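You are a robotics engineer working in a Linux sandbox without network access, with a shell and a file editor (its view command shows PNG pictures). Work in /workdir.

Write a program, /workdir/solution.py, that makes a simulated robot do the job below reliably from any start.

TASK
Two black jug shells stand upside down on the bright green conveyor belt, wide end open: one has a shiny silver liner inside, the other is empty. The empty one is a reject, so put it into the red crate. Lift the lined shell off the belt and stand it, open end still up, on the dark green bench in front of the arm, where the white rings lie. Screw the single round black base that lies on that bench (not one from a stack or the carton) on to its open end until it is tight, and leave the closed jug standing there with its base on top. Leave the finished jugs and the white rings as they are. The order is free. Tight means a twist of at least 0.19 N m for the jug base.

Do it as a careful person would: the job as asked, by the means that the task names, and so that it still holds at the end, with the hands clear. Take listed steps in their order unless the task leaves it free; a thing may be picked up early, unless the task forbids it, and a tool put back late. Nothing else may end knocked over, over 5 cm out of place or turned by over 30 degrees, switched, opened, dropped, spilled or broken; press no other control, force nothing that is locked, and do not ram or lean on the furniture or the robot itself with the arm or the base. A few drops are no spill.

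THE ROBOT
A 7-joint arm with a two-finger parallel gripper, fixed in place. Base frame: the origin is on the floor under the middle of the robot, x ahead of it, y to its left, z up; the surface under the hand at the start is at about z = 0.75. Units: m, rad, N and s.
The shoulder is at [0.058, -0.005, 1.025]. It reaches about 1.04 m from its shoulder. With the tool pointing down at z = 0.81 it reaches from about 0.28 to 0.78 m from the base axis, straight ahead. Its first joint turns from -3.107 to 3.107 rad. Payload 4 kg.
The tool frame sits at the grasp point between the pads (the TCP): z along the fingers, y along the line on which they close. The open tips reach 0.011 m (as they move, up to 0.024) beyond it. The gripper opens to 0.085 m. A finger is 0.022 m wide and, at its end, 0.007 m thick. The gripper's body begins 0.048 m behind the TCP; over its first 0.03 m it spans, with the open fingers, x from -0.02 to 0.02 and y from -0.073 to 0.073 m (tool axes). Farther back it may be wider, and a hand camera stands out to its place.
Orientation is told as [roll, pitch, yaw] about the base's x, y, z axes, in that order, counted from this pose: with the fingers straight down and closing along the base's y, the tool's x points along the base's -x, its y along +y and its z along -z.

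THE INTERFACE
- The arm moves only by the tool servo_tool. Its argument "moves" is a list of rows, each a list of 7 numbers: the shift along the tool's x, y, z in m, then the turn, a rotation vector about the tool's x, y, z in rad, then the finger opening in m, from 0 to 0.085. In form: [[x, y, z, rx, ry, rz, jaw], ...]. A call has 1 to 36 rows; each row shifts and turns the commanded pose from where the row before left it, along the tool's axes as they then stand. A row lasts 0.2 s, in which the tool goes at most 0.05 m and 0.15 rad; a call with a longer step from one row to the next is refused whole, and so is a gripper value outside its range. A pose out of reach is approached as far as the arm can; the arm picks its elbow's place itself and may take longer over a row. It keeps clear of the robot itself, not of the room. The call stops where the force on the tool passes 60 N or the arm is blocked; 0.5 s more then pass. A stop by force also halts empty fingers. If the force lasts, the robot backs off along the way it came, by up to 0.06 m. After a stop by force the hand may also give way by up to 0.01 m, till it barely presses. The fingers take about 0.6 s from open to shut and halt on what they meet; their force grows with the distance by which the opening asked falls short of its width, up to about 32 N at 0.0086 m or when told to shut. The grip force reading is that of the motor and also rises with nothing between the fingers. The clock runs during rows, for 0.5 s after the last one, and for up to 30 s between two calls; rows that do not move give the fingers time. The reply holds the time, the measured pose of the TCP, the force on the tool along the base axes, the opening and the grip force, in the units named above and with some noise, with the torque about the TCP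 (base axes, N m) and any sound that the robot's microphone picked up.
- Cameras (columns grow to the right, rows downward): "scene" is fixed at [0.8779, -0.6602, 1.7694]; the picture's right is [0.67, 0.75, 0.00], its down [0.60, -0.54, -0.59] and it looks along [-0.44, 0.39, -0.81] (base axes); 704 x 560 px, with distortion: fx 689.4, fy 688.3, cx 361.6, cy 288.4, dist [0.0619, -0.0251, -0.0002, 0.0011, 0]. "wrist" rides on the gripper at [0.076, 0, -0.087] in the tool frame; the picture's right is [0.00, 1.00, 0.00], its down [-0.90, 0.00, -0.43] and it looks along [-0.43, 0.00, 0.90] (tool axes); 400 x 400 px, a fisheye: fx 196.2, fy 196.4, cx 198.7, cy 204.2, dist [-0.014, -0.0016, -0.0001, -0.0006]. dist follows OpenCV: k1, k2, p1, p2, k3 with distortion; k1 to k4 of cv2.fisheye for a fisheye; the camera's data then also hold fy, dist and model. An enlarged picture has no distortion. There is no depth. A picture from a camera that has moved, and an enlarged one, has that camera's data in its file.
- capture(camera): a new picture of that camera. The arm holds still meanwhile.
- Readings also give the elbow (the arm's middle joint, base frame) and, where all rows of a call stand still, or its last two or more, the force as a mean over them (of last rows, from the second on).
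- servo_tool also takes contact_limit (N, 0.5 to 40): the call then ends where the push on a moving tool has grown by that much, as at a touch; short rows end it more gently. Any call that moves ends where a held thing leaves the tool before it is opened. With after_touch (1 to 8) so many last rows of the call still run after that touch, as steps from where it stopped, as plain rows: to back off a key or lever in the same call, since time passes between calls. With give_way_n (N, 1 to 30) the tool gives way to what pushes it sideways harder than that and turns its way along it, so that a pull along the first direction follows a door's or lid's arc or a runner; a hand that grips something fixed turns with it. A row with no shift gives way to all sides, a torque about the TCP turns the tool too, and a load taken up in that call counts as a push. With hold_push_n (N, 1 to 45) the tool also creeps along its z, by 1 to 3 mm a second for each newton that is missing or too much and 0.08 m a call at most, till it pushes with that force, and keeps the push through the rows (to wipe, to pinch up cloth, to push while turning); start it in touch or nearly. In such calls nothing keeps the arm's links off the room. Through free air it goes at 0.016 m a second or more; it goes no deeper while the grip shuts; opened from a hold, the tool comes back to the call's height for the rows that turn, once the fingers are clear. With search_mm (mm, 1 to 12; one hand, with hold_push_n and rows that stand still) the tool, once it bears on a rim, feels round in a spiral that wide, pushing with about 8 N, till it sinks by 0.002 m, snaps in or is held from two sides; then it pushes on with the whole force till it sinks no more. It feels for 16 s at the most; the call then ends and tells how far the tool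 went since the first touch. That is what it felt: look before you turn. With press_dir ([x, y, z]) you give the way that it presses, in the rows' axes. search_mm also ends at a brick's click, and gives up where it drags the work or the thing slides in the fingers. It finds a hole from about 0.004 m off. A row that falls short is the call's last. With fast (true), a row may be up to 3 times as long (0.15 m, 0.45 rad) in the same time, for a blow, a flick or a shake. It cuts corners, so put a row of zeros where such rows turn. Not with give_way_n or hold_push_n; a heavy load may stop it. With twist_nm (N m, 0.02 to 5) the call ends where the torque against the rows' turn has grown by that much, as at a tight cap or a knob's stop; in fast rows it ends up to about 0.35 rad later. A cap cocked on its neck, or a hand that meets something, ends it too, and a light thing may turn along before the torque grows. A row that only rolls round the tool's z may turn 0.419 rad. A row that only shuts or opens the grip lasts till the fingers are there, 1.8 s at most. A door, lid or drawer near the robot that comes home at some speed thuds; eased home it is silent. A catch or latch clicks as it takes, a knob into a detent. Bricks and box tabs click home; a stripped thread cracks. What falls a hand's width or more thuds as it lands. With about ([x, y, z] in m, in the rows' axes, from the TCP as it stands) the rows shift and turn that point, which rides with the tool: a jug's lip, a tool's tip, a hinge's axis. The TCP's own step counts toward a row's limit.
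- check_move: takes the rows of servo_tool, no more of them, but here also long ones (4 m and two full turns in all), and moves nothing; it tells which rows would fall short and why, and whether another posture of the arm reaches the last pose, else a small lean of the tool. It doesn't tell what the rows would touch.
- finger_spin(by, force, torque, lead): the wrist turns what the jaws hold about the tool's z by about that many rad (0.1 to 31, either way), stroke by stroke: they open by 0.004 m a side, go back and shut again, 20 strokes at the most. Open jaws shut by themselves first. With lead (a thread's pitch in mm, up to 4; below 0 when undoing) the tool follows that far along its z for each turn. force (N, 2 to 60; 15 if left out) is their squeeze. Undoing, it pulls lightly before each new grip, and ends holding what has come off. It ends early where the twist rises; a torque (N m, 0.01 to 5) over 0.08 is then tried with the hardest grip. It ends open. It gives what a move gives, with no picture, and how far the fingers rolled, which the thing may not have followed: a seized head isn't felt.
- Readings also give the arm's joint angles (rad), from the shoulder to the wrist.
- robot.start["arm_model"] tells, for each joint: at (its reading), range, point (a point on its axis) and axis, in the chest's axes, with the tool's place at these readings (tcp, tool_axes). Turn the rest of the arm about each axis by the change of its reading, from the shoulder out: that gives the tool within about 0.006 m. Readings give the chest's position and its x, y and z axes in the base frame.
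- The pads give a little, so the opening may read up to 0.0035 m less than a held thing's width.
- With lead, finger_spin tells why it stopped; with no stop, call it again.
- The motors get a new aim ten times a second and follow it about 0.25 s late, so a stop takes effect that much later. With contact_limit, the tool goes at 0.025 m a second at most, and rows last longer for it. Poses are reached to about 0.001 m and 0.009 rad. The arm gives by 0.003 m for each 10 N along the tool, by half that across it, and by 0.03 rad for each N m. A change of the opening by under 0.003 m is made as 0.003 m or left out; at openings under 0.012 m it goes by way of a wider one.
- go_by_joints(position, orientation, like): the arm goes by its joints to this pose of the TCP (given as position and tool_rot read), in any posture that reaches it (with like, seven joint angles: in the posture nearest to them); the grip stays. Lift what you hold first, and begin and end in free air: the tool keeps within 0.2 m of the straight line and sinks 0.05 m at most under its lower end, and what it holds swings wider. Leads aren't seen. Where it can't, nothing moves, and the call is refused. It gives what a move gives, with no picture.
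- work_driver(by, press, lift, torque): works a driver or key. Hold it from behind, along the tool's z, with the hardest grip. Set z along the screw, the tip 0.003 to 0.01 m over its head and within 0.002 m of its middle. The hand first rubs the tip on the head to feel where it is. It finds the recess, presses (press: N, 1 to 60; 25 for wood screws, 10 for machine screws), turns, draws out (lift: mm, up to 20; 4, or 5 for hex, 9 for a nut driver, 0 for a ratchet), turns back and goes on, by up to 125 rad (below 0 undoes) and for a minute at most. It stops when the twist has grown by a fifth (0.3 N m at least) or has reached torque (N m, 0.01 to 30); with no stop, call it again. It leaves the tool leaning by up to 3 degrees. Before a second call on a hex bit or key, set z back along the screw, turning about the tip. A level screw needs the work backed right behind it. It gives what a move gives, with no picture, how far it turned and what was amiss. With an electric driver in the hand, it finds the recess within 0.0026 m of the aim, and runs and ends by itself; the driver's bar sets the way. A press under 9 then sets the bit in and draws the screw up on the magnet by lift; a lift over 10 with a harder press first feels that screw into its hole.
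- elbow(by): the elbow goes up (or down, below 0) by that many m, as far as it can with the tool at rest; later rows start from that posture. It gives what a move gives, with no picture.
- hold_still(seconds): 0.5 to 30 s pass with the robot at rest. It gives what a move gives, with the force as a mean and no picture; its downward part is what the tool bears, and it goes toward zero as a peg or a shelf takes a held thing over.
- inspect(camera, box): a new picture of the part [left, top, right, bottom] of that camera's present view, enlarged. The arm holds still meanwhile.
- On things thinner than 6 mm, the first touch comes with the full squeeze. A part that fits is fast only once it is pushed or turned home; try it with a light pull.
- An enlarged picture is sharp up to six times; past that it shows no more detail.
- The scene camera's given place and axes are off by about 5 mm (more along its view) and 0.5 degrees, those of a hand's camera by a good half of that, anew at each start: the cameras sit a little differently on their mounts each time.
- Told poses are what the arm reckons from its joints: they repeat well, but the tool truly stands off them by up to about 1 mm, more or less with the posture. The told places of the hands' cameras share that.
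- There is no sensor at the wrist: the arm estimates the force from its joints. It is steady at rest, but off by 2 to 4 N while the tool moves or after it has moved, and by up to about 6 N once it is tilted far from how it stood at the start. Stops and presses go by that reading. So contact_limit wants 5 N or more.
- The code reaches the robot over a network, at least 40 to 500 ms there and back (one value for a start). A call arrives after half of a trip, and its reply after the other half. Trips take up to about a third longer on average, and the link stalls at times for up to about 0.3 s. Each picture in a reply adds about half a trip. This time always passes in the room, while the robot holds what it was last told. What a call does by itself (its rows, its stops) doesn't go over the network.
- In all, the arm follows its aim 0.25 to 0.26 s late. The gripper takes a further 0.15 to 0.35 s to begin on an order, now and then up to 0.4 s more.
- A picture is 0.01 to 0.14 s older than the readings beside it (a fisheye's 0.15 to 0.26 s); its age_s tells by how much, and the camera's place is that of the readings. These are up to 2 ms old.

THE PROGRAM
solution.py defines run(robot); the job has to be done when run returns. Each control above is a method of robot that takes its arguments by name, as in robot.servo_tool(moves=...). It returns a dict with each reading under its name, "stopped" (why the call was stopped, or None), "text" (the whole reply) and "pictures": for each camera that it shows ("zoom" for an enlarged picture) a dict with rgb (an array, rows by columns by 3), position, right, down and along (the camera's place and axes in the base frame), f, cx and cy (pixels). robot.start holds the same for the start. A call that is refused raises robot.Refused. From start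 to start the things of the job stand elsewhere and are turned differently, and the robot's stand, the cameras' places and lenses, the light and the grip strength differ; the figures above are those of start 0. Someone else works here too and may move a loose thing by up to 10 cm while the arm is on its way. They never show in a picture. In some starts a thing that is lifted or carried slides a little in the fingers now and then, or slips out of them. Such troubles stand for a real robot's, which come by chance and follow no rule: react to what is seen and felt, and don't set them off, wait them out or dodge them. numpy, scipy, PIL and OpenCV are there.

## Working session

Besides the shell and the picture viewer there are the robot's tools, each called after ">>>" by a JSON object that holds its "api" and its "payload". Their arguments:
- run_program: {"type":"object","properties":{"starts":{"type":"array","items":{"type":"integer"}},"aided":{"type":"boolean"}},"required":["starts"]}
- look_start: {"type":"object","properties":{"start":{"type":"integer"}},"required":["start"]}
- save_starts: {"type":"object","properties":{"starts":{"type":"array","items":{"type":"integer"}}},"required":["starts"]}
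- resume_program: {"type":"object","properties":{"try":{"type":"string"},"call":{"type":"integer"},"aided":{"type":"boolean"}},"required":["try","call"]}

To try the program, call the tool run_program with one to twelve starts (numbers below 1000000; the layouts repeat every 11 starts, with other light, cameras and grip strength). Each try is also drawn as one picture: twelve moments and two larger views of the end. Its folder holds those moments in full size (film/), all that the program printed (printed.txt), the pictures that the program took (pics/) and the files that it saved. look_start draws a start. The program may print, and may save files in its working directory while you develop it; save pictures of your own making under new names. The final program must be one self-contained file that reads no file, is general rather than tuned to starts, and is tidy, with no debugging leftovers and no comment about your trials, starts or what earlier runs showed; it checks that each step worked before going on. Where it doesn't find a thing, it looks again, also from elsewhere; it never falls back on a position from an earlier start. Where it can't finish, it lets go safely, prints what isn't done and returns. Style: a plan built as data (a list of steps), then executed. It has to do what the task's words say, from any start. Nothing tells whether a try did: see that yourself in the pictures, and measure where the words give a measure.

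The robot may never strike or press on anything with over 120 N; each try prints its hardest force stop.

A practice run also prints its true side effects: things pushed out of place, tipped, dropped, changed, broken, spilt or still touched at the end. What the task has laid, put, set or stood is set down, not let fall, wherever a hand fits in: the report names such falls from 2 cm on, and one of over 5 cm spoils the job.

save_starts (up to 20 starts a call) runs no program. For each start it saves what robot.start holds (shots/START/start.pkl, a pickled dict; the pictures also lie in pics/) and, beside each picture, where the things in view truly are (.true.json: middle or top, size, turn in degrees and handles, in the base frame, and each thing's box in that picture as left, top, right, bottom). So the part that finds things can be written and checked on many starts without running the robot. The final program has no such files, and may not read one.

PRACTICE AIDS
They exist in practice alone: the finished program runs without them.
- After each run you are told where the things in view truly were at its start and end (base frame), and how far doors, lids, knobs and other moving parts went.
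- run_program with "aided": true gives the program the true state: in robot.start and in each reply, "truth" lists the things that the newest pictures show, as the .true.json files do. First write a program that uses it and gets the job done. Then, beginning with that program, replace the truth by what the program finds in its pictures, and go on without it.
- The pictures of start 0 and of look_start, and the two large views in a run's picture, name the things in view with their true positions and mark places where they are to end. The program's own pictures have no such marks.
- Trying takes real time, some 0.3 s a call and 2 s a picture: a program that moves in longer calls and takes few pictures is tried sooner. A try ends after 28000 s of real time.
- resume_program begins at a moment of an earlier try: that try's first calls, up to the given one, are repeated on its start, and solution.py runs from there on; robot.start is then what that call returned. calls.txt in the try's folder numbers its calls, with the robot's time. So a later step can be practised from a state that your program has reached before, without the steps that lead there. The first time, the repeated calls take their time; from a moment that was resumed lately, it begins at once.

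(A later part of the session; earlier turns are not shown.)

```bash
cd /workdir && wc -l src/*.py && cat src/00_head.py src/40_job.py
```

```text
  116 src/00_head.py
  127 src/10_view.py
  151 src/20_find.py
   66 src/25_fit.py
   61 src/27_fallen.py
  149 src/30_arm.py
  608 src/40_job.py
 1278 total
"""Close the lined jug shell with its base on the bench, and crate the empty shell.

The shells and the base are wider than the gripper opens. So a shell is pinched by its wall, and the base is slid
over the bench's edge, pinched by its rim, and turned on by the spread fingertips pressing on its top.
PLAN, at the end of the file, lists the steps.
"""
from collections import namedtuple

import cv2
import numpy as np
from scipy import ndimage, optimize
from scipy.spatial.transform import Rotation

# Sizes of the parts, in m. Profiles list radius and height over the surface that the part stands on.
BENCH_Z = 0.75
BELT_Z = 0.753
EDGE_STRIP = 0.008
SHELL_HEIGHT = 0.19
RIM_RADIUS = 0.0613
BASE_RADIUS = 0.0635
BASE_HEIGHT = 0.016
FLANGE_HEIGHT = 0.011
SEATED_FLANGE = 0.0044
RECESS_RADIUS = 0.0268
HEXAGON_WIDTH = 0.0262
PAD_WIDTH = 0.033
CRATE_HALF = np.array([0.18, 0.13])
CRATE_HEIGHT = 0.14
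SHELL_PROFILE = np.array([[0.036, 0.0], [0.039, 0.02], [0.046, 0.04], [0.052, 0.06], [0.057, 0.08], [0.061, 0.1],
                          [0.063, 0.12], [0.0645, 0.145], [0.064, 0.17], [0.0625, 0.19]])
HANDLE_PROFILE = np.array([[0.066, 0.014], [0.078, 0.022], [0.087, 0.035], [0.091, 0.048], [0.091, 0.062],
                           [0.089, 0.078], [0.085, 0.094], [0.078, 0.11]])
BASE_PROFILE = np.array([[0.06, 0.003], [0.06, 0.006], [0.0635, 0.01]])

# A fallen shell rests on its belly and its handle: the height of its neck, and the slopes of its axis and handle.
FALLEN_NECK = 0.048
FALLEN_TILT = 0.12
FALLEN_ROLL = 0.5

# The robot, in m and rad.
SHOULDER_Z = 1.025
FULL_STRETCH = 0.715
HAND_LENGTH = 0.298
WRIST_RANGE = 2.6
CAMERA_OUT = 0.076
CAMERA_BACK = 0.087

# How the work is done: heights, clearances and finger openings in m, the twist in N m.
ROOM_PLAN = ((-0.25, -0.85), (1.0, 0.75))
SURVEY_Z = 1.19
TURNING_Z = 1.06
CLEAR_Z = 1.02
FREE_REACH = 0.42
CARRY_LIFT = 0.025
SAG_ROOM = 0.075
OVER_SEAT = 0.011
PINCH_DEPTH = 0.026
SCREW_GRIP = 0.023
PINCH_JAW = 0.024
LEVEL_JAW = 0.048
WIDE_JAW = 0.085
SURE_TWIST = 0.25

# Ways to pinch a shell's wall, best first: how far round the rim from the arm's side, and how far the hand leans.
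PINCHES = np.radians([[25, 0], [60, 12], [65, 24], [70, 36], [75, 48]])

UP = np.array([0.0, 0.0, 1.0])
LINED, EMPTY, BASE = "lined shell", "empty shell", "base"

Hold = namedtuple("Hold", "name offset attitude")
Pose = namedtuple("Pose", "place axes")
Step = namedtuple("Step", "aim action tries needs")


class Trouble(Exception):
    """A step did not work out."""


class Blocked(Trouble):
    """The arm ran into something."""


def wrap(angle, period=2 * np.pi):
    return (angle + period / 2) % period - period / 2


def unit(angle):
    return np.stack([np.cos(angle), np.sin(angle)], -1)


def bearing(v):
    return np.arctan2(v[..., 1], v[..., 0])


def norm(v):
    return np.linalg.norm(v, axis=-1)


def at(xy, z):
    """The points over xy at height z."""
    xy = np.asarray(xy, float)[..., :2]
    return np.concatenate([xy, np.broadcast_to(z, xy.shape[:-1])[..., None]], -1)


def turned(vector):
    return Rotation.from_rotvec(vector).as_matrix()


def pointing_down(facing):
    """The tool's axes with the fingers down and the camera's side facing that way."""
    return turned(facing * UP) @ np.diag([1.0, -1.0, -1.0])


def tip_length(opening):
    """How far the fingertips reach beyond the tool's point."""
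    return np.interp(opening, [0.0, 0.03, 0.06, 0.085], [0.024, 0.0235, 0.019, 0.011])


# ---------------------------------------------------------------- looking

class Job:
    """The robot, and what it has found out so far."""

    def __init__(self, robot):
        self.robot = robot
        self.arm = Arm(robot)
        self.camera_shift = np.zeros(3)
        self.places = {}
        self.first_places = {}
        self.crate = None
        self.bench = None
        self.ledge = None
        self.hold = None
        self.loose_height = None

    def look(self):
        """A picture from the wrist, once the arm has settled."""
        self.arm.reading = self.robot.hold_still(seconds=0.5)
        axes = self.arm.axes
        picture = self.robot.capture(camera="wrist")["pictures"]["wrist"]
        return View(picture, (axes, self.arm.opening), axes @ self.camera_shift)

    def look_at_scene(self):
        return View(self.robot.capture(camera="scene")["pictures"]["scene"])

    def look_round(self, headings, reach=0.36):
        """Pictures from high up, in these directions from the arm's own axis."""
        arm, views = self.arm, []
        if abs(headings[0] - arm.heading(arm.place)) > abs(headings[-1] - arm.heading(arm.place)):
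            headings = headings[::-1]
        for heading in headings:
            place = arm.out(heading, reach, SURVEY_Z)
            arm.swing(place, arm.axes_for(place, -np.pi / 2))
            views.append(self.look())
        return views

    def look_towards(self, place, aside=0.2):
        return self.look_round([self.arm.heading(place) + aside])[0]


def sight_base(view, guess):
    """The middle of the level base's flange near a guess, or None."""
    for place, _ in find_bases([view], grid_round(guess, 0.2, 0.002), guess[2], 0.3):
        centre, share = fit_circle(view, place, guess[2], BASE_RADIUS, rising_edge)
        DBG("base", place, _, centre, share)
        if share > 0.3:
            return centre
    return None


def sight_rim(view, guess):
    """The middle of the rim of a standing shell near a guess, or None."""
    for place, _ in find_rims([view], grid_round(guess, 0.16, 0.002), guess[2], 0.3):
        centre, share = fit_circle(view, place, guess[2], RIM_RADIUS, light_line)
        DBG("rim", place, _, centre, share)
        if share > 0.25 and norm(place - guess[:2]) < 0.085:
            return centre
    return None


def shell_name(views, rim):
    shine = liner_shine(views, rim)
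    DBG("shine", rim, shine)
    return None if shine is None else LINED if shine > 0.3 else EMPTY


def is_on_bench(job, place):
    if job.bench is None:
        return norm(place - job.first_places[BASE][:2]) < 0.15
    places, room = job.bench
    return ndimage.binary_fill_holes(room > 0)[norm(places - place) < 0.03].any()


def search(job, name):
    """Look from high up for a thing that is not where it was."""
    last = job.places[name]
    places, views = grid_round(last, 0.33, 0.003), []
    for aside in (0.25, 0.65, -0.15):
        views.append(job.look_towards(last, aside))
        if name == BASE:
            found = [place for place, _ in find_bases(views, places, last[2], 0.45) if is_on_bench(job, place)]
        else:
            found = [place for place, _ in find_rims(views, places, last[2], 0.45)
                     if shell_name(views, at(place, last[2])) == name]
        DBG("search", name, found)
        if found:
            return at(found[0], last[2])
    raise Trouble(f"the {name} is not to be seen")


def home_in(job, name, go_near, sight):
    """Go near a thing and look, until it is where it was expected; gives its middle."""
    for _ in range(4):
        guess = job.places[name]
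        go_near(guess)
        centre = sight(job.look(), guess)
        job.places[name] = search(job, name) if centre is None else at(centre, guess[2])
        if centre is not None and norm(job.places[name] - guess) < 0.015:
            return centre
    raise Trouble(f"the {name} cannot be pinned down")


def look_down_on(job, name, roll, sight):
    """The middle of a thing, seen with the open hand close over it."""
    arm = job.arm
    arm.jaw = WIDE_JAW
    return home_in(job, name, lambda place: arm.swing(place + 0.045 * UP, arm.axes_for(place, roll)), sight)


# ---------------------------------------------------------------- holding things

def take_hold(job, name, centre, upright, widths):
    """Shut the fingers on a thing whose top is at centre, and which stands upright when the tool has those axes."""
    arm = job.arm
    arm.set_jaw(0.0)
    if not widths[0] < arm.opening < widths[1]:
        raise Trouble(f"the fingers have not got hold of the {name}")
    job.hold = Hold(name, (centre - arm.place) @ arm.axes, arm.attitude(centre, upright))
    arm.trail = [(arm.place, arm.axes)]


def held_centre(job):
    return job.arm.place + job.arm.axes @ job.hold.offset


def hold_pose(job, centre):
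    """The tool's pose that puts the middle of the held thing's top at centre."""
    axes = job.arm.axes_for(centre, *job.hold.attitude)
    return centre - axes @ job.hold.offset, axes


def check_hold(job):
    if job.arm.is_shut:
        raise Trouble(f"the {job.hold.name} has slipped out of the fingers")


def let_go(job):
    """Take what the hand still holds back the way it came, or note where it was lost; then lift the hand."""
    arm, hold = job.arm, job.hold
    DBG(job.look() and job.look_at_scene() and "pictures")
    if hold and not arm.is_shut:
        first, way_back = arm.trail[0], arm.trail[:0:-1]
        if not (way_back and arm.follow(way_back, 0.02)):
            arm.feel(*first)
    if hold:
        job.places[hold.name], job.hold = at(held_centre(job), job.first_places[hold.name][2]), None
    arm.set_jaw(min(WIDE_JAW, max(PINCH_JAW, arm.opening + 0.004)))
    arm.ease_off()
    arm.rise(CLEAR_Z, 0.02)


# ---------------------------------------------------------------- handling the shells

def pinch_pose(arm, rim):
    """Where to pinch a standing shell's wall: near the arm if that is in reach, else from the side, leaning."""
    for around, lean in PINCHES:
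        axes = arm.axes_for(rim, around - np.pi / 2) @ turned([0.0, lean, 0.0])
        wall = rim + RIM_RADIUS * axes[:, 1]
        if arm.stretch(wall + 0.05 * UP, axes) < FULL_STRETCH:
            return wall, axes
    raise Trouble("the shell is out of reach")


def lift_shell(job, name):
    """Pinch a standing shell by its wall and lift it just clear."""
    arm = job.arm
    arm.jaw = PINCH_JAW

    def go_near(rim):
        wall, axes = pinch_pose(arm, rim)
        arm.swing(wall + 0.05 * UP, axes)

    rim = home_in(job, name, go_near, sight_rim)
    rim[2] = np.clip(rim[2] - 0.001, BENCH_Z + SHELL_HEIGHT, BELT_Z + SHELL_HEIGHT + 0.01)
    axes = arm.axes
    wall = rim + RIM_RADIUS * axes[:, 1]
    depth = 0.002 if name == LINED else max(0.03 - 0.043 * axes[2, 0], 0.002)
    arm.move(wall + 0.035 * UP)
    arm.feel(wall - depth * UP, step=0.005, limit=9.0)
    if arm.place[2] > wall[2] + 0.008:
        raise Trouble("the fingers met the shell's rim")
    take_hold(job, name, rim, axes, (0.0015, 0.014))
    arm.rise(arm.place[2] + CARRY_LIFT, 0.005)
    guess = held_centre(job)
    centre, share = fit_circle(job.look(), guess, guess[2], RIM_RADIUS, light_line)
    DBG("in hand", centre - guess, share, arm.opening)
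    if share > 0.3 and centre[2] < guess[2] - 0.01:
        raise Trouble(f"the {name} has slid down in the fingers")


def set_shell_down(job, top):
    """Lower the held shell until it stands with its top there, and let go of it."""
    arm = job.arm
    place, axes = hold_pose(job, top)
    if arm.place[2] < place[2] + 0.04 or not arm.feel(place + 0.02 * UP, axes, step=0.005):
        arm.feel(place - 0.003 * UP, axes)
    DBG("set down", arm.place - place)
    check_hold(job)
    if arm.place[2] > place[2] + 0.05:
        raise Trouble("the shell met something on its way down")
    job.places[job.hold.name], job.hold = top, None
    arm.set_jaw(PINCH_JAW)
    arm.rise(CLEAR_Z, 0.02)


def free_spot(job):
    """The freest place on the bench near the base, with room for the hand left beside the base and the ledge."""
    places, room = job.bench
    from_base, from_ledge = norm(places - job.places[BASE][:2]), norm(places - job.ledge.place[:2])
    room = 0.9 * np.minimum(room, np.minimum(from_base - 0.115, from_ledge - 0.1)) + 0.1 * room
    room *= (from_base < 0.3) & (np.abs(job.arm.reach(places) - 0.45) < 0.1)
    DBG("room", room.max(), places[np.unravel_index(room.argmax(), room.shape)])
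    if room.max() < 0.06:
        raise Trouble("there is no room on the bench")
    return places[np.unravel_index(room.argmax(), room.shape)]


def shell_is_in_crate(job):
    centre, turn = job.crate
    floor = centre + grid(0.04 - CRATE_HALF, CRATE_HALF - 0.04, 0.004) @ turned(-turn * UP)[:2, :2]
    rgb, seen = job.look_towards(centre).colours(at(floor, BENCH_Z))
    DBG("crate floor", np.mean(is_black(rgb) & seen), seen.mean())
    return np.mean(is_black(rgb) & seen) > 0.1


# ---------------------------------------------------------------- handling the base

def measure_base(job, guess, roll, span):
    """The middle and the axes of the base, from two looks; None if it is not within span of the guess."""
    arm, views = job.arm, []
    arm.jaw = WIDE_JAW
    for turn in np.clip(roll, -2, 2) + np.array([0.6, -0.6]) * (1 if arm.roll > roll else -1):
        arm.swing(guess + 0.065 * UP, arm.axes_for(guess, turn))
        views.append(job.look())
    centre, axes, clearness = fit_base(views, guess, span)
    DBG("measured", centre, np.degrees(np.arccos(axes[2, 2])), clearness)
    if clearness < 0.4:
        return None
    job.places[BASE] = centre
    return Pose(centre, turned(bearing(axes[:, 0]) * UP) if norm(axes[:2, 2]) < 0.05 else axes)


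def flange_height(job, pose):
    """How high the base sits over the lined shell's rim; infinite unless it sits level on it."""
    if pose is None or pose.axes[2, 2] < np.cos(0.06) or norm(pose.place - job.places[LINED]) > 0.015:
        return np.inf
    job.places[LINED] = at(pose.place, BENCH_Z + SHELL_HEIGHT)
    return pose.place[2] - job.places[LINED][2]


def look_on_shell(job):
    return measure_base(job, job.places[LINED] + 0.008 * UP, job.arm.roll, 0.06)


def find_base_on_bench(job):
    """Find the base again, and set the shell up anew if it has fallen or stands too close to the base."""
    rim = sight_rim(job.look(), job.places[LINED])
    job.places[BASE] = at(job.places[BASE], BENCH_Z + FLANGE_HEIGHT)
    job.places[BASE] = search(job, BASE)
    if rim is None or norm(rim[:2] - job.places[BASE][:2]) < 0.125:
        stand_shell_on_bench(job, 0)


def take_screw(job, pose, roll, width):
    """Take the base by the screw in its middle. This hold is shallow, and good for short low moves only."""
    arm, normal = job.arm, pose.axes[:, 2]
    axes = max((pose.axes @ pointing_down((k + 0.5) * np.pi / 3) for k in range(6)),
               key=lambda option: option[:, 0] @ arm.axes_for(pose.place, roll)[:, 0])
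    arm.jaw = width + 0.004
    for aside in (0.0, 0.0012, -0.0012, 0.0024, -0.0024):
        grip = pose.place + aside * axes[:, 1] + SCREW_GRIP * normal
        arm.move(grip + 0.009 * normal, axes, within=0.0008)
        arm.feel(grip - 0.001 * normal, axes, step=0.001)
        DBG("recess", aside, arm.place - grip)
< truncated lines 404-405 >
...     break
        arm.move(grip + 0.009 * normal, axes)
    else:
        raise Trouble("the fingers do not get down beside the base's screw")
    take_hold(job, BASE, pose.place, pointing_down(bearing(axes[:, 0])), (width - 0.004, width + 0.003))
    job.hold = job.hold._replace(offset=job.hold.offset * [1, 0, 1])


def release_base(job, gap):
    check_hold(job)
    job.places[BASE], job.hold = held_centre(job), None
    job.arm.set_jaw(job.arm.opening + gap)
    job.arm.ease_off()


def slide_base_to_ledge(job):
    """Slide the base till it juts out over the bench's edge; gives whether it lies upside down."""
    arm, guess = job.arm, job.places[BASE]
    roll = np.clip(wrap(bearing(guess - job.places[LINED]) - arm.heading(guess)), -1.8, 1.8)
    pose = measure_base(job, guess, roll, 0.03)
    upturned = pose is None
    if upturned:
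        flange = sight_base(job.look(), guess)
        if flange is None or norm(flange - guess) > 0.03 or flange[2] > BENCH_Z + FLANGE_HEIGHT - 0.004:
            raise Trouble("the base is not where it was")
        pose = Pose(at(flange, BENCH_Z + FLANGE_HEIGHT), np.eye(3))
    take_screw(job, pose, roll, PAD_WIDTH if upturned else HEXAGON_WIDTH)
    arm.move(at(job.ledge.place - arm.axes @ job.hold.offset, arm.place[2] + 0.001), step=0.01)
    release_base(job, 0.004)
    return upturned


def pinch_base(job, upturned):
    """Pinch the jutting base deeply with a level hand, and lift it the right way up."""
    arm, centre, inward = job.arm, job.places[BASE], job.ledge.axes[:, 2]
    grip = at(centre, BENCH_Z + BASE_HEIGHT / 2) + (PINCH_DEPTH - BASE_RADIUS - tip_length(BASE_HEIGHT)) * inward
    before, high = grip - 0.045 * inward, BENCH_Z + 0.15
    arm.jaw = LEVEL_JAW
    arm.travel([(at(arm.place, CLEAR_Z), arm.axes), (at(before, 0.96), job.ledge.axes)])
    quarter = np.sign(arm.reading["joint angles"][6]) * np.pi / 2
    turns = [job.ledge.axes @ turned(k * quarter * UP) for k in range(3 if upturned else 1)]
    arm.travel([(at(before, high), axes) for axes in turns])
    found = find_bases([job.look()], grid_round(centre, 0.15, 0.002), centre[2], 0.3)
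    DBG("jutting", found, centre)
    if not any(norm(place - centre[:2]) < 0.025 for place, _ in found):
        raise Trouble("the base is not where it was")
    arm.move(before, turns[-1], step=0.025)
    arm.feel(grip, turns[-1], step=0.004)
    DBG("pinch", arm.place - grip)
    take_hold(job, BASE, centre, turns[0], (BASE_HEIGHT - 0.004, BASE_HEIGHT + 0.004))
    arm.travel([(at(grip, high), axes) for axes in turns[::-1]], 0.025)


def lay_base_on_shell(job):
    """Bring the base from the bench, and lay it on the shell's rim as far in as the lower finger allows."""
    arm = job.arm
    upturned = slide_base_to_ledge(job)
    look_down_on(job, LINED, wrap(bearing(job.ledge.axes[:, 0]) - arm.heading(job.places[LINED])), sight_rim)
    upright, rim = arm.axes, job.places[LINED]
    pinch_base(job, upturned)
    axes = hold_pose(job, rim)[1]
    place = rim + BASE_HEIGHT / 2 * UP - (BASE_RADIUS + tip_length(BASE_HEIGHT) + 0.004) * axes[:, 2]
    arm.travel([(place + at(0.15 * unit(bearing(job.places[BASE] - rim)), SAG_ROOM), axes)], 0.025)
    arm.move(place + SAG_ROOM * UP, axes, step=0.025)
    view = job.look()
    if min(outline_contrast(view, rim - SHELL_HEIGHT * UP, SHELL_PROFILE[1:-1]),
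           outline_contrast(view, at(held_centre(job), arm.place[2] - BASE_HEIGHT / 2), BASE_PROFILE)) < 0.35:
        raise Trouble("the base is not over the shell")
    arm.feel(place + 0.008 * UP, axes, step=0.005)
    arm.feel(place - 0.002 * UP, axes)
    DBG("laid", arm.place - place, held_centre(job))
    release_base(job, LEVEL_JAW - BASE_HEIGHT)
    arm.travel([(at(arm.place, CLEAR_Z), axes), (at(rim, CLEAR_Z), upright)])


def lower_into_shell(job):
    """Lower the held base on to the shell, feeling round for the opening; gives whether it went in."""
    arm = job.arm
    seat, axes = hold_pose(job, job.places[LINED] + SEATED_FLANGE * UP)
    for aside in 0.002 * np.array([[0, 0], [1, 0], [-1, 0], [0, 1], [0, -1], [0, 0]]):
        arm.move(seat + at(aside, OVER_SEAT), axes, step=0.01, within=0.001)
        arm.feel(seat + at(aside, -0.006), axes)
        DBG("seated", arm.place - seat)
        check_hold(job)
        if abs(arm.place[2] - seat[2]) < 0.003:
            return True
    return False


def centre_base(job, pose):
    """Shift a base that lies on the shell's rim into the opening; look for the rim anew if it does not go in."""
    arm = job.arm
    height = job.places[LINED][2] + SEATED_FLANGE + OVER_SEAT

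    def uncover(rim):
        arm.move(*hold_pose(job, at(rim - 0.04 * arm.axes[:, 0], height)), step=0.01)

    take_screw(job, pose, np.clip(arm.roll, -2, 2), HEXAGON_WIDTH)
    arm.travel([hold_pose(job, at(pose.place, height))], 0.005)
    if not lower_into_shell(job):
        arm.rise(arm.place[2] + OVER_SEAT / 2)
        home_in(job, LINED, uncover, sight_rim)
        lower_into_shell(job)
    release_base(job, 0.004)


def find_jug(job, roll):
    """The middle of the base that sits on the lined shell."""
    flange = look_down_on(job, BASE, roll, sight_base)
    job.places[LINED] = at(flange, BENCH_Z + SHELL_HEIGHT)
    return flange


def hover_over_base(job, roll):
    """Bring the spread fingertips just over the seated base."""
    flange = find_jug(job, roll)
    job.arm.move(flange + 0.024 * UP, within=0.001)
    return flange


def twist_after(arm, angle, **options):
    arm.spin(angle, 0.1, **options)
    return arm.reading["wrist_torque"][2]


def twist_base(job, push):
    """Turn the base on under a push until the whole jug turns along; gives the twist that it then bears."""
    arm, twists = job.arm, []
    flange = hover_over_base(job, WRIST_RANGE)
    idle = np.mean([twist_after(arm, 0.05) for _ in range(8)])
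    arm.feel(flange + 0.01 * UP)
    arm.servo([np.zeros(6)] * 5, hold_push_n=push)
    for _ in range(30):
        twists.append(twist_after(arm, 0.1 if sum(twists[-2:]) > 0.3 else 0.29, hold_push_n=push, twist_nm=0.7) - idle)
        if arm.roll < -WRIST_RANGE or len(twists) >= 13 and np.mean(twists[-10:]) > SURE_TWIST:
            break
    arm.ease_off()
    DBG("twists", push, idle, np.round(twists, 2), np.mean(twists[-10:]))
    return np.mean(twists[-10:])


# ---------------------------------------------------------------- the steps

def take_posture(job, attempt):
    """Elbow up and the wrist in the middle of its range, close to the arm's own axis."""
    arm = job.arm
    heading = float(arm.heading(arm.place))
    place = arm.out(heading, 0.32 + 0.03 * attempt, SURVEY_Z)
    arm.travel([(place, arm.axes)])
    arm.reading = job.robot.go_by_joints(position=place.tolist(), orientation=[0.0, 0.0, wrap(heading + np.pi / 2)],
                                         like=[heading, 0.05, 0.0, 1.35, 0.0, 1.75, -np.pi / 2])
    if arm.reading["stopped"]:
        raise Blocked(arm.reading["stopped"])


def survey(job, attempt):
    """Look over the whole workplace, from other places at each attempt."""
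    views = job.look_round(np.arange(-1.4, 0.8, 0.7) + 0.23 * attempt, 0.36 + 0.02 * attempt) + [job.look_at_scene()]
    places = grid(*ROOM_PLAN, 0.003)
    for place, _ in find_rims(views, places, BELT_Z + SHELL_HEIGHT, 0.45)[:2]:
        rim = at(place, BELT_Z + SHELL_HEIGHT)
        DBG("survey rim", rim, _)
        job.places[shell_name(views, rim)] = rim
    for place, _ in find_bases(views, places, BENCH_Z + FLANGE_HEIGHT, 0.5)[:1]:
        DBG("survey base", place, _)
        job.places[BASE] = at(place, BENCH_Z + FLANGE_HEIGHT)
    job.crate = find_crate(views, grid(*ROOM_PLAN, 0.005)) or job.crate
    job.first_places = dict(job.places)
    if not {LINED, EMPTY, BASE} <= set(job.places) or job.crate is None:
        raise Trouble("not everything is to be seen")


def calibrate_camera(job, attempt):
    """Find how the wrist camera truly sits, from three looks at the base with the hand turned."""
    arm = job.arm
    job.camera_shift = np.zeros(3)
    terms, centres = [], []
    for roll in np.array([0.0, 1.25, 2.5]) - 0.1 * attempt:
        centres.append(look_down_on(job, BASE, roll, sight_base) - (BENCH_Z + FLANGE_HEIGHT) * UP)
        terms.append(np.hstack([np.eye(3)[:, :2], -arm.axes]))
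    terms, centres = np.vstack(terms), np.hstack(centres)
    fit = np.linalg.lstsq(terms, centres, rcond=None)[0]
    DBG("calibration", fit, terms @ fit - centres)
    if np.abs(terms @ fit - centres).max() > 0.001 or norm(fit[2:]) > 0.02:
        raise Trouble("the looks at the base do not agree")
    job.places[BASE] = job.first_places[BASE] = at(fit, BENCH_Z + FLANGE_HEIGHT)
    job.camera_shift = fit[2:]


def map_bench(job, attempt):
    """Find the bare part of the bench, and a ledge: a place at its edge where a level hand can get at the base."""
    base = job.places[BASE]
    view = job.look_towards((base + job.places[LINED]) / 2, 0.2 * attempt)
    places = grid_round(base, 0.45, 0.003)
    job.bench = places, bench_room(view, places, base)
    nearest, inward = bench_edge(*job.bench, job.arm.hub)
    along = np.cross(at(inward, 0.0), UP)
    along *= np.sign((base[:2] - nearest) @ along[:2])
    place = at(nearest + (BASE_RADIUS - PINCH_DEPTH - EDGE_STRIP - 0.004) * inward, base[2]) + 0.33 * along
    job.ledge = Pose(place, np.column_stack([along, np.cross(at(inward, 0.0), along), at(inward, 0.0)]))
    free_spot(job)


def stand_shell_on_bench(job, attempt):
    """Carry the lined shell low to the bench, with its handle turned out of the base's way."""
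    arm, base = job.arm, job.places[BASE]
    rim = at(free_spot(job), BENCH_Z + SHELL_HEIGHT)
    views = [job.look_towards(job.places[LINED]), job.look_at_scene()]
    lift_shell(job, LINED)
    from_base = handle_direction(views, job.places[LINED]) - bearing(base - rim)
    options = [arm.attitude(rim, turned(wrap(side - from_base) * UP) @ arm.axes) for side in (-np.pi / 2, np.pi / 2)]
    if norm(job.hold.attitude[1:]) < 0.1:
        attitude = min(options, key=lambda option: abs(option[0] - arm.roll) + 9 * (abs(option[0]) > WRIST_RANGE))
        job.hold = job.hold._replace(attitude=attitude)
    arm.move(*hold_pose(job, at(rim, BELT_Z + SHELL_HEIGHT + CARRY_LIFT)), step=0.02)
    set_shell_down(job, rim)
    home_in(job, LINED, lambda rim: arm.move(at(rim - CAMERA_OUT * arm.axes[:, 0], CLEAR_Z)), sight_rim)


def seat_base(job, attempt):
    """Bring the base on to the shell and into its opening; after a miss, go on from where the base is."""
    pose = look_on_shell(job) if attempt else None
    if pose is None:
        if attempt:
            find_base_on_bench(job)
        lay_base_on_shell(job)
        pose = look_on_shell(job)
    if pose and flange_height(job, pose) > SEATED_FLANGE + 0.002:
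        centre_base(job, pose)
        pose = look_on_shell(job)
    job.loose_height = flange_height(job, pose)
    DBG("loose", job.loose_height)
    if job.loose_height > SEATED_FLANGE + 0.002:
        raise Trouble("the base does not sit level in the shell")


def run_base_down(job, attempt):
    """Spin the base down its thread under a light push; after two misses, turn it back first."""
    arm = job.arm
    for way in (-1, 1) if attempt == 2 else (1,):
        arm.feel(hover_over_base(job, way * WRIST_RANGE) + 0.01 * UP)
        arm.spin(2 * way * WRIST_RANGE, 0.2, hold_push_n=12)
        arm.ease_off()
    check_jug(job, attempt)


def tighten_base(job, attempt):
    """Twist the base tight, with a harder push at each attempt."""
    if twist_base(job, min(33 + 6 * attempt, 45)) < SURE_TWIST:
        raise Trouble("the base does not bear enough twist")
    check_jug(job, attempt)


def check_jug(job, attempt):
    """See that the base sits level on the standing shell, and lower than it did while loose."""
    if attempt:
        find_jug(job, job.arm.roll)
    height = flange_height(job, look_on_shell(job))
    DBG("sink", job.loose_height - height)
    if height > job.loose_height - 0.0015:
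        raise Trouble("the base is not seen drawn down on the standing shell")


def crate_shell(job, attempt):
    """Carry the empty shell low along the belt to open space, then up and round into the crate."""
    arm = job.arm
    if attempt and shell_is_in_crate(job):
        return
    lift_shell(job, EMPTY)
    start, top = job.first_places[LINED], BENCH_Z + CRATE_HEIGHT + SHELL_HEIGHT + 0.06
    heading, reach = arm.heading(start) + 0.05, arm.reach(start) - 0.06
    arm.move(*hold_pose(job, arm.out(heading, reach, start[2] + CARRY_LIFT)), step=0.02)
    way = [arm.out(heading, reach - 0.02, top), arm.out(heading + 0.2, FREE_REACH, top),
           arm.out(arm.heading(job.crate[0]), FREE_REACH, top), at(job.crate[0], top)]
    arm.travel([hold_pose(job, place) for place in way], 0.048)
    job.crate = find_crate([job.look()], grid_round(job.crate[0], 0.4, 0.005)) or job.crate
    arm.move(*hold_pose(job, at(job.crate[0], top)))
    set_shell_down(job, at(job.crate[0], BELT_Z + SHELL_HEIGHT))
    if not shell_is_in_crate(job):
        raise Trouble("the shell is not to be seen in the crate")


def stand_clear(job, attempt):
    job.look_towards(job.places[LINED], 0.5)


# ---------------------------------------------------------------- the plan

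PLAN = [
    Step("take the working posture", take_posture, 3, []),
    Step("find the shells, the base and the crate", survey, 3, [take_posture]),
    Step("calibrate the wrist camera on the base", calibrate_camera, 4, [survey]),
    Step("find room on the bench", map_bench, 3, [calibrate_camera]),
    Step("stand the lined shell on the bench", stand_shell_on_bench, 6, [map_bench]),
    Step("set the base on the lined shell", seat_base, 7, [stand_shell_on_bench]),
    Step("run the base down its thread", run_base_down, 4, [seat_base]),
    Step("screw the base tight", tighten_base, 3, [run_base_down]),
    Step("put the empty shell into the crate", crate_shell, 3, [stand_shell_on_bench]),
    Step("see that the closed jug still stands", check_jug, 2, [tighten_base]),
    Step("take the hand clear", stand_clear, 2, [survey]),
]


def execute(job, step):
    """Try a step till it works, letting go safely after each miss; a second knock ends it."""
    knocks = 0
    for attempt in range(step.tries):
        try:
            step.action(job, attempt)
            return True
        except (Trouble, job.robot.Refused) as trouble:
            print(f"Trying to {step.aim}: {trouble}")
            knocks += isinstance(trouble, Blocked)
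        try:
            let_go(job)
        except (Trouble, job.robot.Refused) as trouble:
            print(f"Trying to let go: {trouble}")
        if knocks > 1:
            break
    return False


def run(robot):
    job, done = Job(robot), []
    for step in PLAN:
        if all(need in done for need in step.needs) and execute(job, step):
            done.append(step.action)
        else:
            print(f"Not done: {step.aim}")
```

```bash
cd /workdir && cat src/27_fallen.py src/30_arm.py
```

```text
# ---------------------------------------------------------------- measuring a fallen shell

def fallen_axes(direction):
    """The axes of a fallen shell: x from its neck to its wide end, y level."""
    return turned(np.asarray(direction)[..., None] * UP) @ turned([0.0, -FALLEN_TILT, 0.0])


def fallen_outline(rows, eye, margin):
    """The outline of a fallen shell, grown by a margin, as seen from an eye; rows hold its neck and its direction."""
    neck, axis = rows[:, :3], fallen_axes(rows[:, 3])[..., 0]
    side = np.cross(axis, eye - neck)
    distance, along = norm(side)[:, None], np.sum((eye - neck) * axis, -1, keepdims=True)
    radii, heights = SHELL_PROFILE[2:-1].T
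    flank = np.arcsin(np.clip((radii + np.gradient(radii, heights) * (along - heights)) / distance, -1, 1))
    end = np.linspace(0.8, np.pi - 0.8, 5)
    angles = np.hstack([flank, np.pi - flank, np.sign(along) * end, np.sign(SHELL_HEIGHT - along) * end])
    radii = np.r_[radii + margin, radii + margin, np.repeat(SHELL_PROFILE[[0, -1], 0], len(end))]
    heights = np.r_[heights, heights, np.repeat([-margin, SHELL_HEIGHT + margin], len(end))]
    out, _ = spokes(side / distance, np.cross(side / distance, axis), angles)
    return neck[:, None] + heights[:, None] * axis[:, None] + radii[:, None] * out


def fallen_likeness(views, rows, margin):
    """How much of the outline is darker inside than outside, for each row."""
    total, count = 0, 0
    for view in views:
        inner, inner_seen = view.colours(fallen_outline(rows, view.eye, -margin))
        outer, outer_seen = view.colours(fallen_outline(rows, view.eye, margin))
        seen = inner_seen & outer_seen
        total, count = total + (seen * np.tanh(2 * (shade(outer) - shade(inner)))).mean(-1), count + seen.mean(-1)
    return total / np.maximum(count, 0.7 * len(views))


def fit_fallen(views, values):
    """The neck and the direction of a fallen shell near these values, or None."""
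    for margin, spans in (0.01, [0.04, 0.04, 0.001, 0.4]), (0.003, [0.008, 0.008, 0.004, 0.08]):
        values, _ = best_values(lambda rows: fallen_likeness(views, rows, margin), values, np.array(spans))
    DBG("fallen", values, fallen_likeness(views, values[None], 0.008)[0])
    return values if fallen_likeness(views, values[None], 0.008)[0] > 0.65 else None


def find_fallen(views, places):
    necks = at(places, BELT_Z + FALLEN_NECK).reshape(-1, 3)
    rows = [np.column_stack([necks, np.full(len(necks), turn)]) for turn in np.radians(np.arange(0, 360, 15))]
    scores = np.hstack([fallen_likeness(views, some, 0.018) for some in rows])
    return fit_fallen(views, np.vstack(rows)[scores.argmax()])


def handle_side(views, values):
    """1 if the handle lies on the side of the fallen shell's y axis, else -1."""
    x, y, z = fallen_axes(values[3]).T

    def darkness(side):
        out = np.cos(FALLEN_ROLL) * side * y - np.sin(FALLEN_ROLL) * z
        handle = values[:3] + HANDLE_PROFILE @ np.array([out, x])
        readings = [view.colours(np.array([handle + 0.002 * out, handle + 0.02 * out])) for view in views]
        return np.mean([shade(rgb[1]) - 2 * shade(rgb[0]) for rgb, _ in readings])

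    return max((1, -1), key=darkness)


# ---------------------------------------------------------------- the arm

class Arm:
    """Moves in base coordinates on top of servo_tool, and keeps the last readings."""

    def __init__(self, robot):
        self.robot = robot
        self.reading = robot.start
        self.jaw = WIDE_JAW
        self.trail = []
        self.hub = np.array(robot.start["arm_model"]["point"][0][:2])

    @property
    def place(self):
        return np.array(self.reading["position"])

    @property
    def axes(self):
        return Rotation.from_euler("xyz", self.reading["tool_rot"]).as_matrix() @ pointing_down(np.pi)

    @property
    def opening(self):
        return self.reading["opening"]

    @property
    def is_shut(self):
        return self.opening < 0.0015

    @property
    def roll(self):
        last_joint = self.reading["joint angles"][6]
        return last_joint + wrap(self.attitude(self.place, self.axes)[0] - last_joint)

    def heading(self, place):
        return bearing(np.asarray(place)[..., :2] - self.hub)

    def reach(self, place):
        return norm(np.asarray(place)[..., :2] - self.hub)

    def out(self, heading, reach, z):
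        return at(self.hub + reach * unit(heading), z)

    def attitude(self, place, axes):
        """The tool's roll from the middle of the wrist's range and its two tilts, as the arm sees them at a place."""
        local = turned(-self.heading(place) * UP) @ axes
        tilt = np.cross(-UP, local[:, 2])
        tilt *= np.arctan2(norm(tilt), -local[2, 2]) / (norm(tilt) + 1e-12)
        return np.array([bearing(turned(-tilt) @ local[:, 0]), *tilt[:2]])

    def axes_for(self, place, roll, tilt_x=0.0, tilt_y=0.0):
        return turned(self.heading(place) * UP) @ turned([tilt_x, tilt_y, 0.0]) @ pointing_down(roll)

    def stretch(self, place, axes):
        """How far the wrist is from the shoulder at a pose."""
        return norm(place - HAND_LENGTH * axes[:, 2] - at(self.hub, SHOULDER_Z))

    def ceiling(self, place, axes):
        """How high the tool gets over a place, with these axes."""
        wrist = at(place, 0.0) - HAND_LENGTH * axes[:, 2]
        return SHOULDER_Z + np.sqrt(max(FULL_STRETCH ** 2 - self.reach(wrist) ** 2, 0)) - wrist[2]

    def arc(self, place, attitude, end_place, end_attitude, step=0.04):
        """Poses on the way round the arm's own axis, within the wrist's range."""
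        a = np.array([self.heading(place), self.reach(place), place[2], *attitude])
        b = np.array([self.heading(end_place), self.reach(end_place), end_place[2], *end_attitude])
        way = b - a
        count = max(norm([way[0] * max(a[1], b[1]), *way[1:3]]) / step, norm([way[0] + way[3], *way[4:]]) / 0.135)
        poses = []
        for values in np.linspace(a, b, int(count) + 2):
            poses.append((self.out(*values[:3]), self.axes_for(self.out(*values[:3]), *values[3:])))
        return poses

    def servo(self, rows, **options):
        """Run rows of shifts and turns; gives why they were stopped, if they were."""
        for first in range(0, len(rows), 36):
            moves = [[*map(float, row), float(self.jaw)] for row in rows[first:first + 36]]
            self.reading = self.robot.servo_tool(moves=moves, **options)
            if self.reading["stopped"]:
                break
        return self.reading["stopped"]

    def follow(self, poses, step, **options):
        """Go through the poses (place, axes) in straight lines; gives why it stopped, if it did."""
        rows, place, axes = [], self.place, self.axes
        for next_place, next_axes in poses:
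            shift, spin = next_place - place, Rotation.from_matrix(axes.T @ next_axes).as_rotvec()
            count = int(max(norm(shift) / step, norm(spin) / 0.145)) + 1
            rows += [[*(shift @ axes @ turned(spin * i / count) / count), *(spin / count)] for i in range(count)]
            place, axes = next_place, next_axes
        return self.servo(rows, **options)

    def travel(self, poses, step=0.04):
        """Follow poses through free air, and keep those that were passed."""
        stopped = self.follow(poses, step)
        self.trail += poses[:np.argmin([norm(p - self.place) for p, _ in poses])] if stopped else poses
        if stopped:
            raise (Trouble if "left the tool" in stopped else Blocked)(stopped.split(";")[0])

    def move(self, place, axes=None, step=0.04, within=0.003):
        """Go straight to a pose, and correct until it is reached."""
        axes = self.axes if axes is None else axes
        for _ in range(4):
            self.travel([(place, axes)], step)
            if norm(self.place - place) < within:
                return
        if norm(self.place - place) > 0.005:
            raise Trouble("the arm does not reach the place")

    def rise(self, z, step=0.04):
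        z = min(z, self.ceiling(self.place, self.axes))
        if self.place[2] < z - 0.003:
            self.move(at(self.place, z), step=step)

    def swing(self, place, axes, height=CLEAR_Z, step=0.04):
        """Go to a pose, no lower than a height unless the way is short; wide turns are made close to the arm's axis."""
        start, end = self.place, place
        if norm(end[:2] - start[:2]) > 0.03:
            start, end = at(start, max(start[2], height)), at(end, max(end[2], height))
        stops = [(start, [self.roll, *self.attitude(start, self.axes)[1:]]), (end, self.attitude(end, axes))]
        if abs(self.heading(end) - self.heading(start)) > 0.15 and max(self.reach(start), self.reach(end)) > 0.5:
            stops[1:1] = [(self.out(self.heading(p), min(self.reach(p), FREE_REACH), max(p[2], TURNING_Z)), attitude)
                          for p, attitude in stops]
        lowest = min(self.place[2], place[2])
        poses = [(at(p, min(p[2], max(self.ceiling(p, a), lowest))), a)
                 for first, second in zip(stops, stops[1:]) for p, a in self.arc(*first, *second, step)]
        self.travel(poses + [(place, axes)], step)
        if norm(self.place - place) > 0.008:
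            raise Trouble("the arm does not reach the place")

    def feel(self, place, axes=None, step=0.002, limit=7.0):
        """Go slowly to a pose; gives whether something was touched on the way."""
        return bool(self.follow([(place, self.axes if axes is None else axes)], step, contact_limit=limit))

    def spin(self, angle, step, **options):
        """Turn about the tool's own axis, clockwise from above for a positive angle."""
        count = int(abs(angle) / step) + 1
        return self.servo([[0, 0, 0, 0, 0, angle / count]] * count, **options)

    def set_jaw(self, opening):
        self.jaw = opening
        self.servo([np.zeros(6)] * 2)

    def ease_off(self):
        """Draw the open fingers back along their own length."""
        for _ in range(2):
            if not self.servo([[0, 0, -0.005, 0, 0, 0]] * 8):
                break
```

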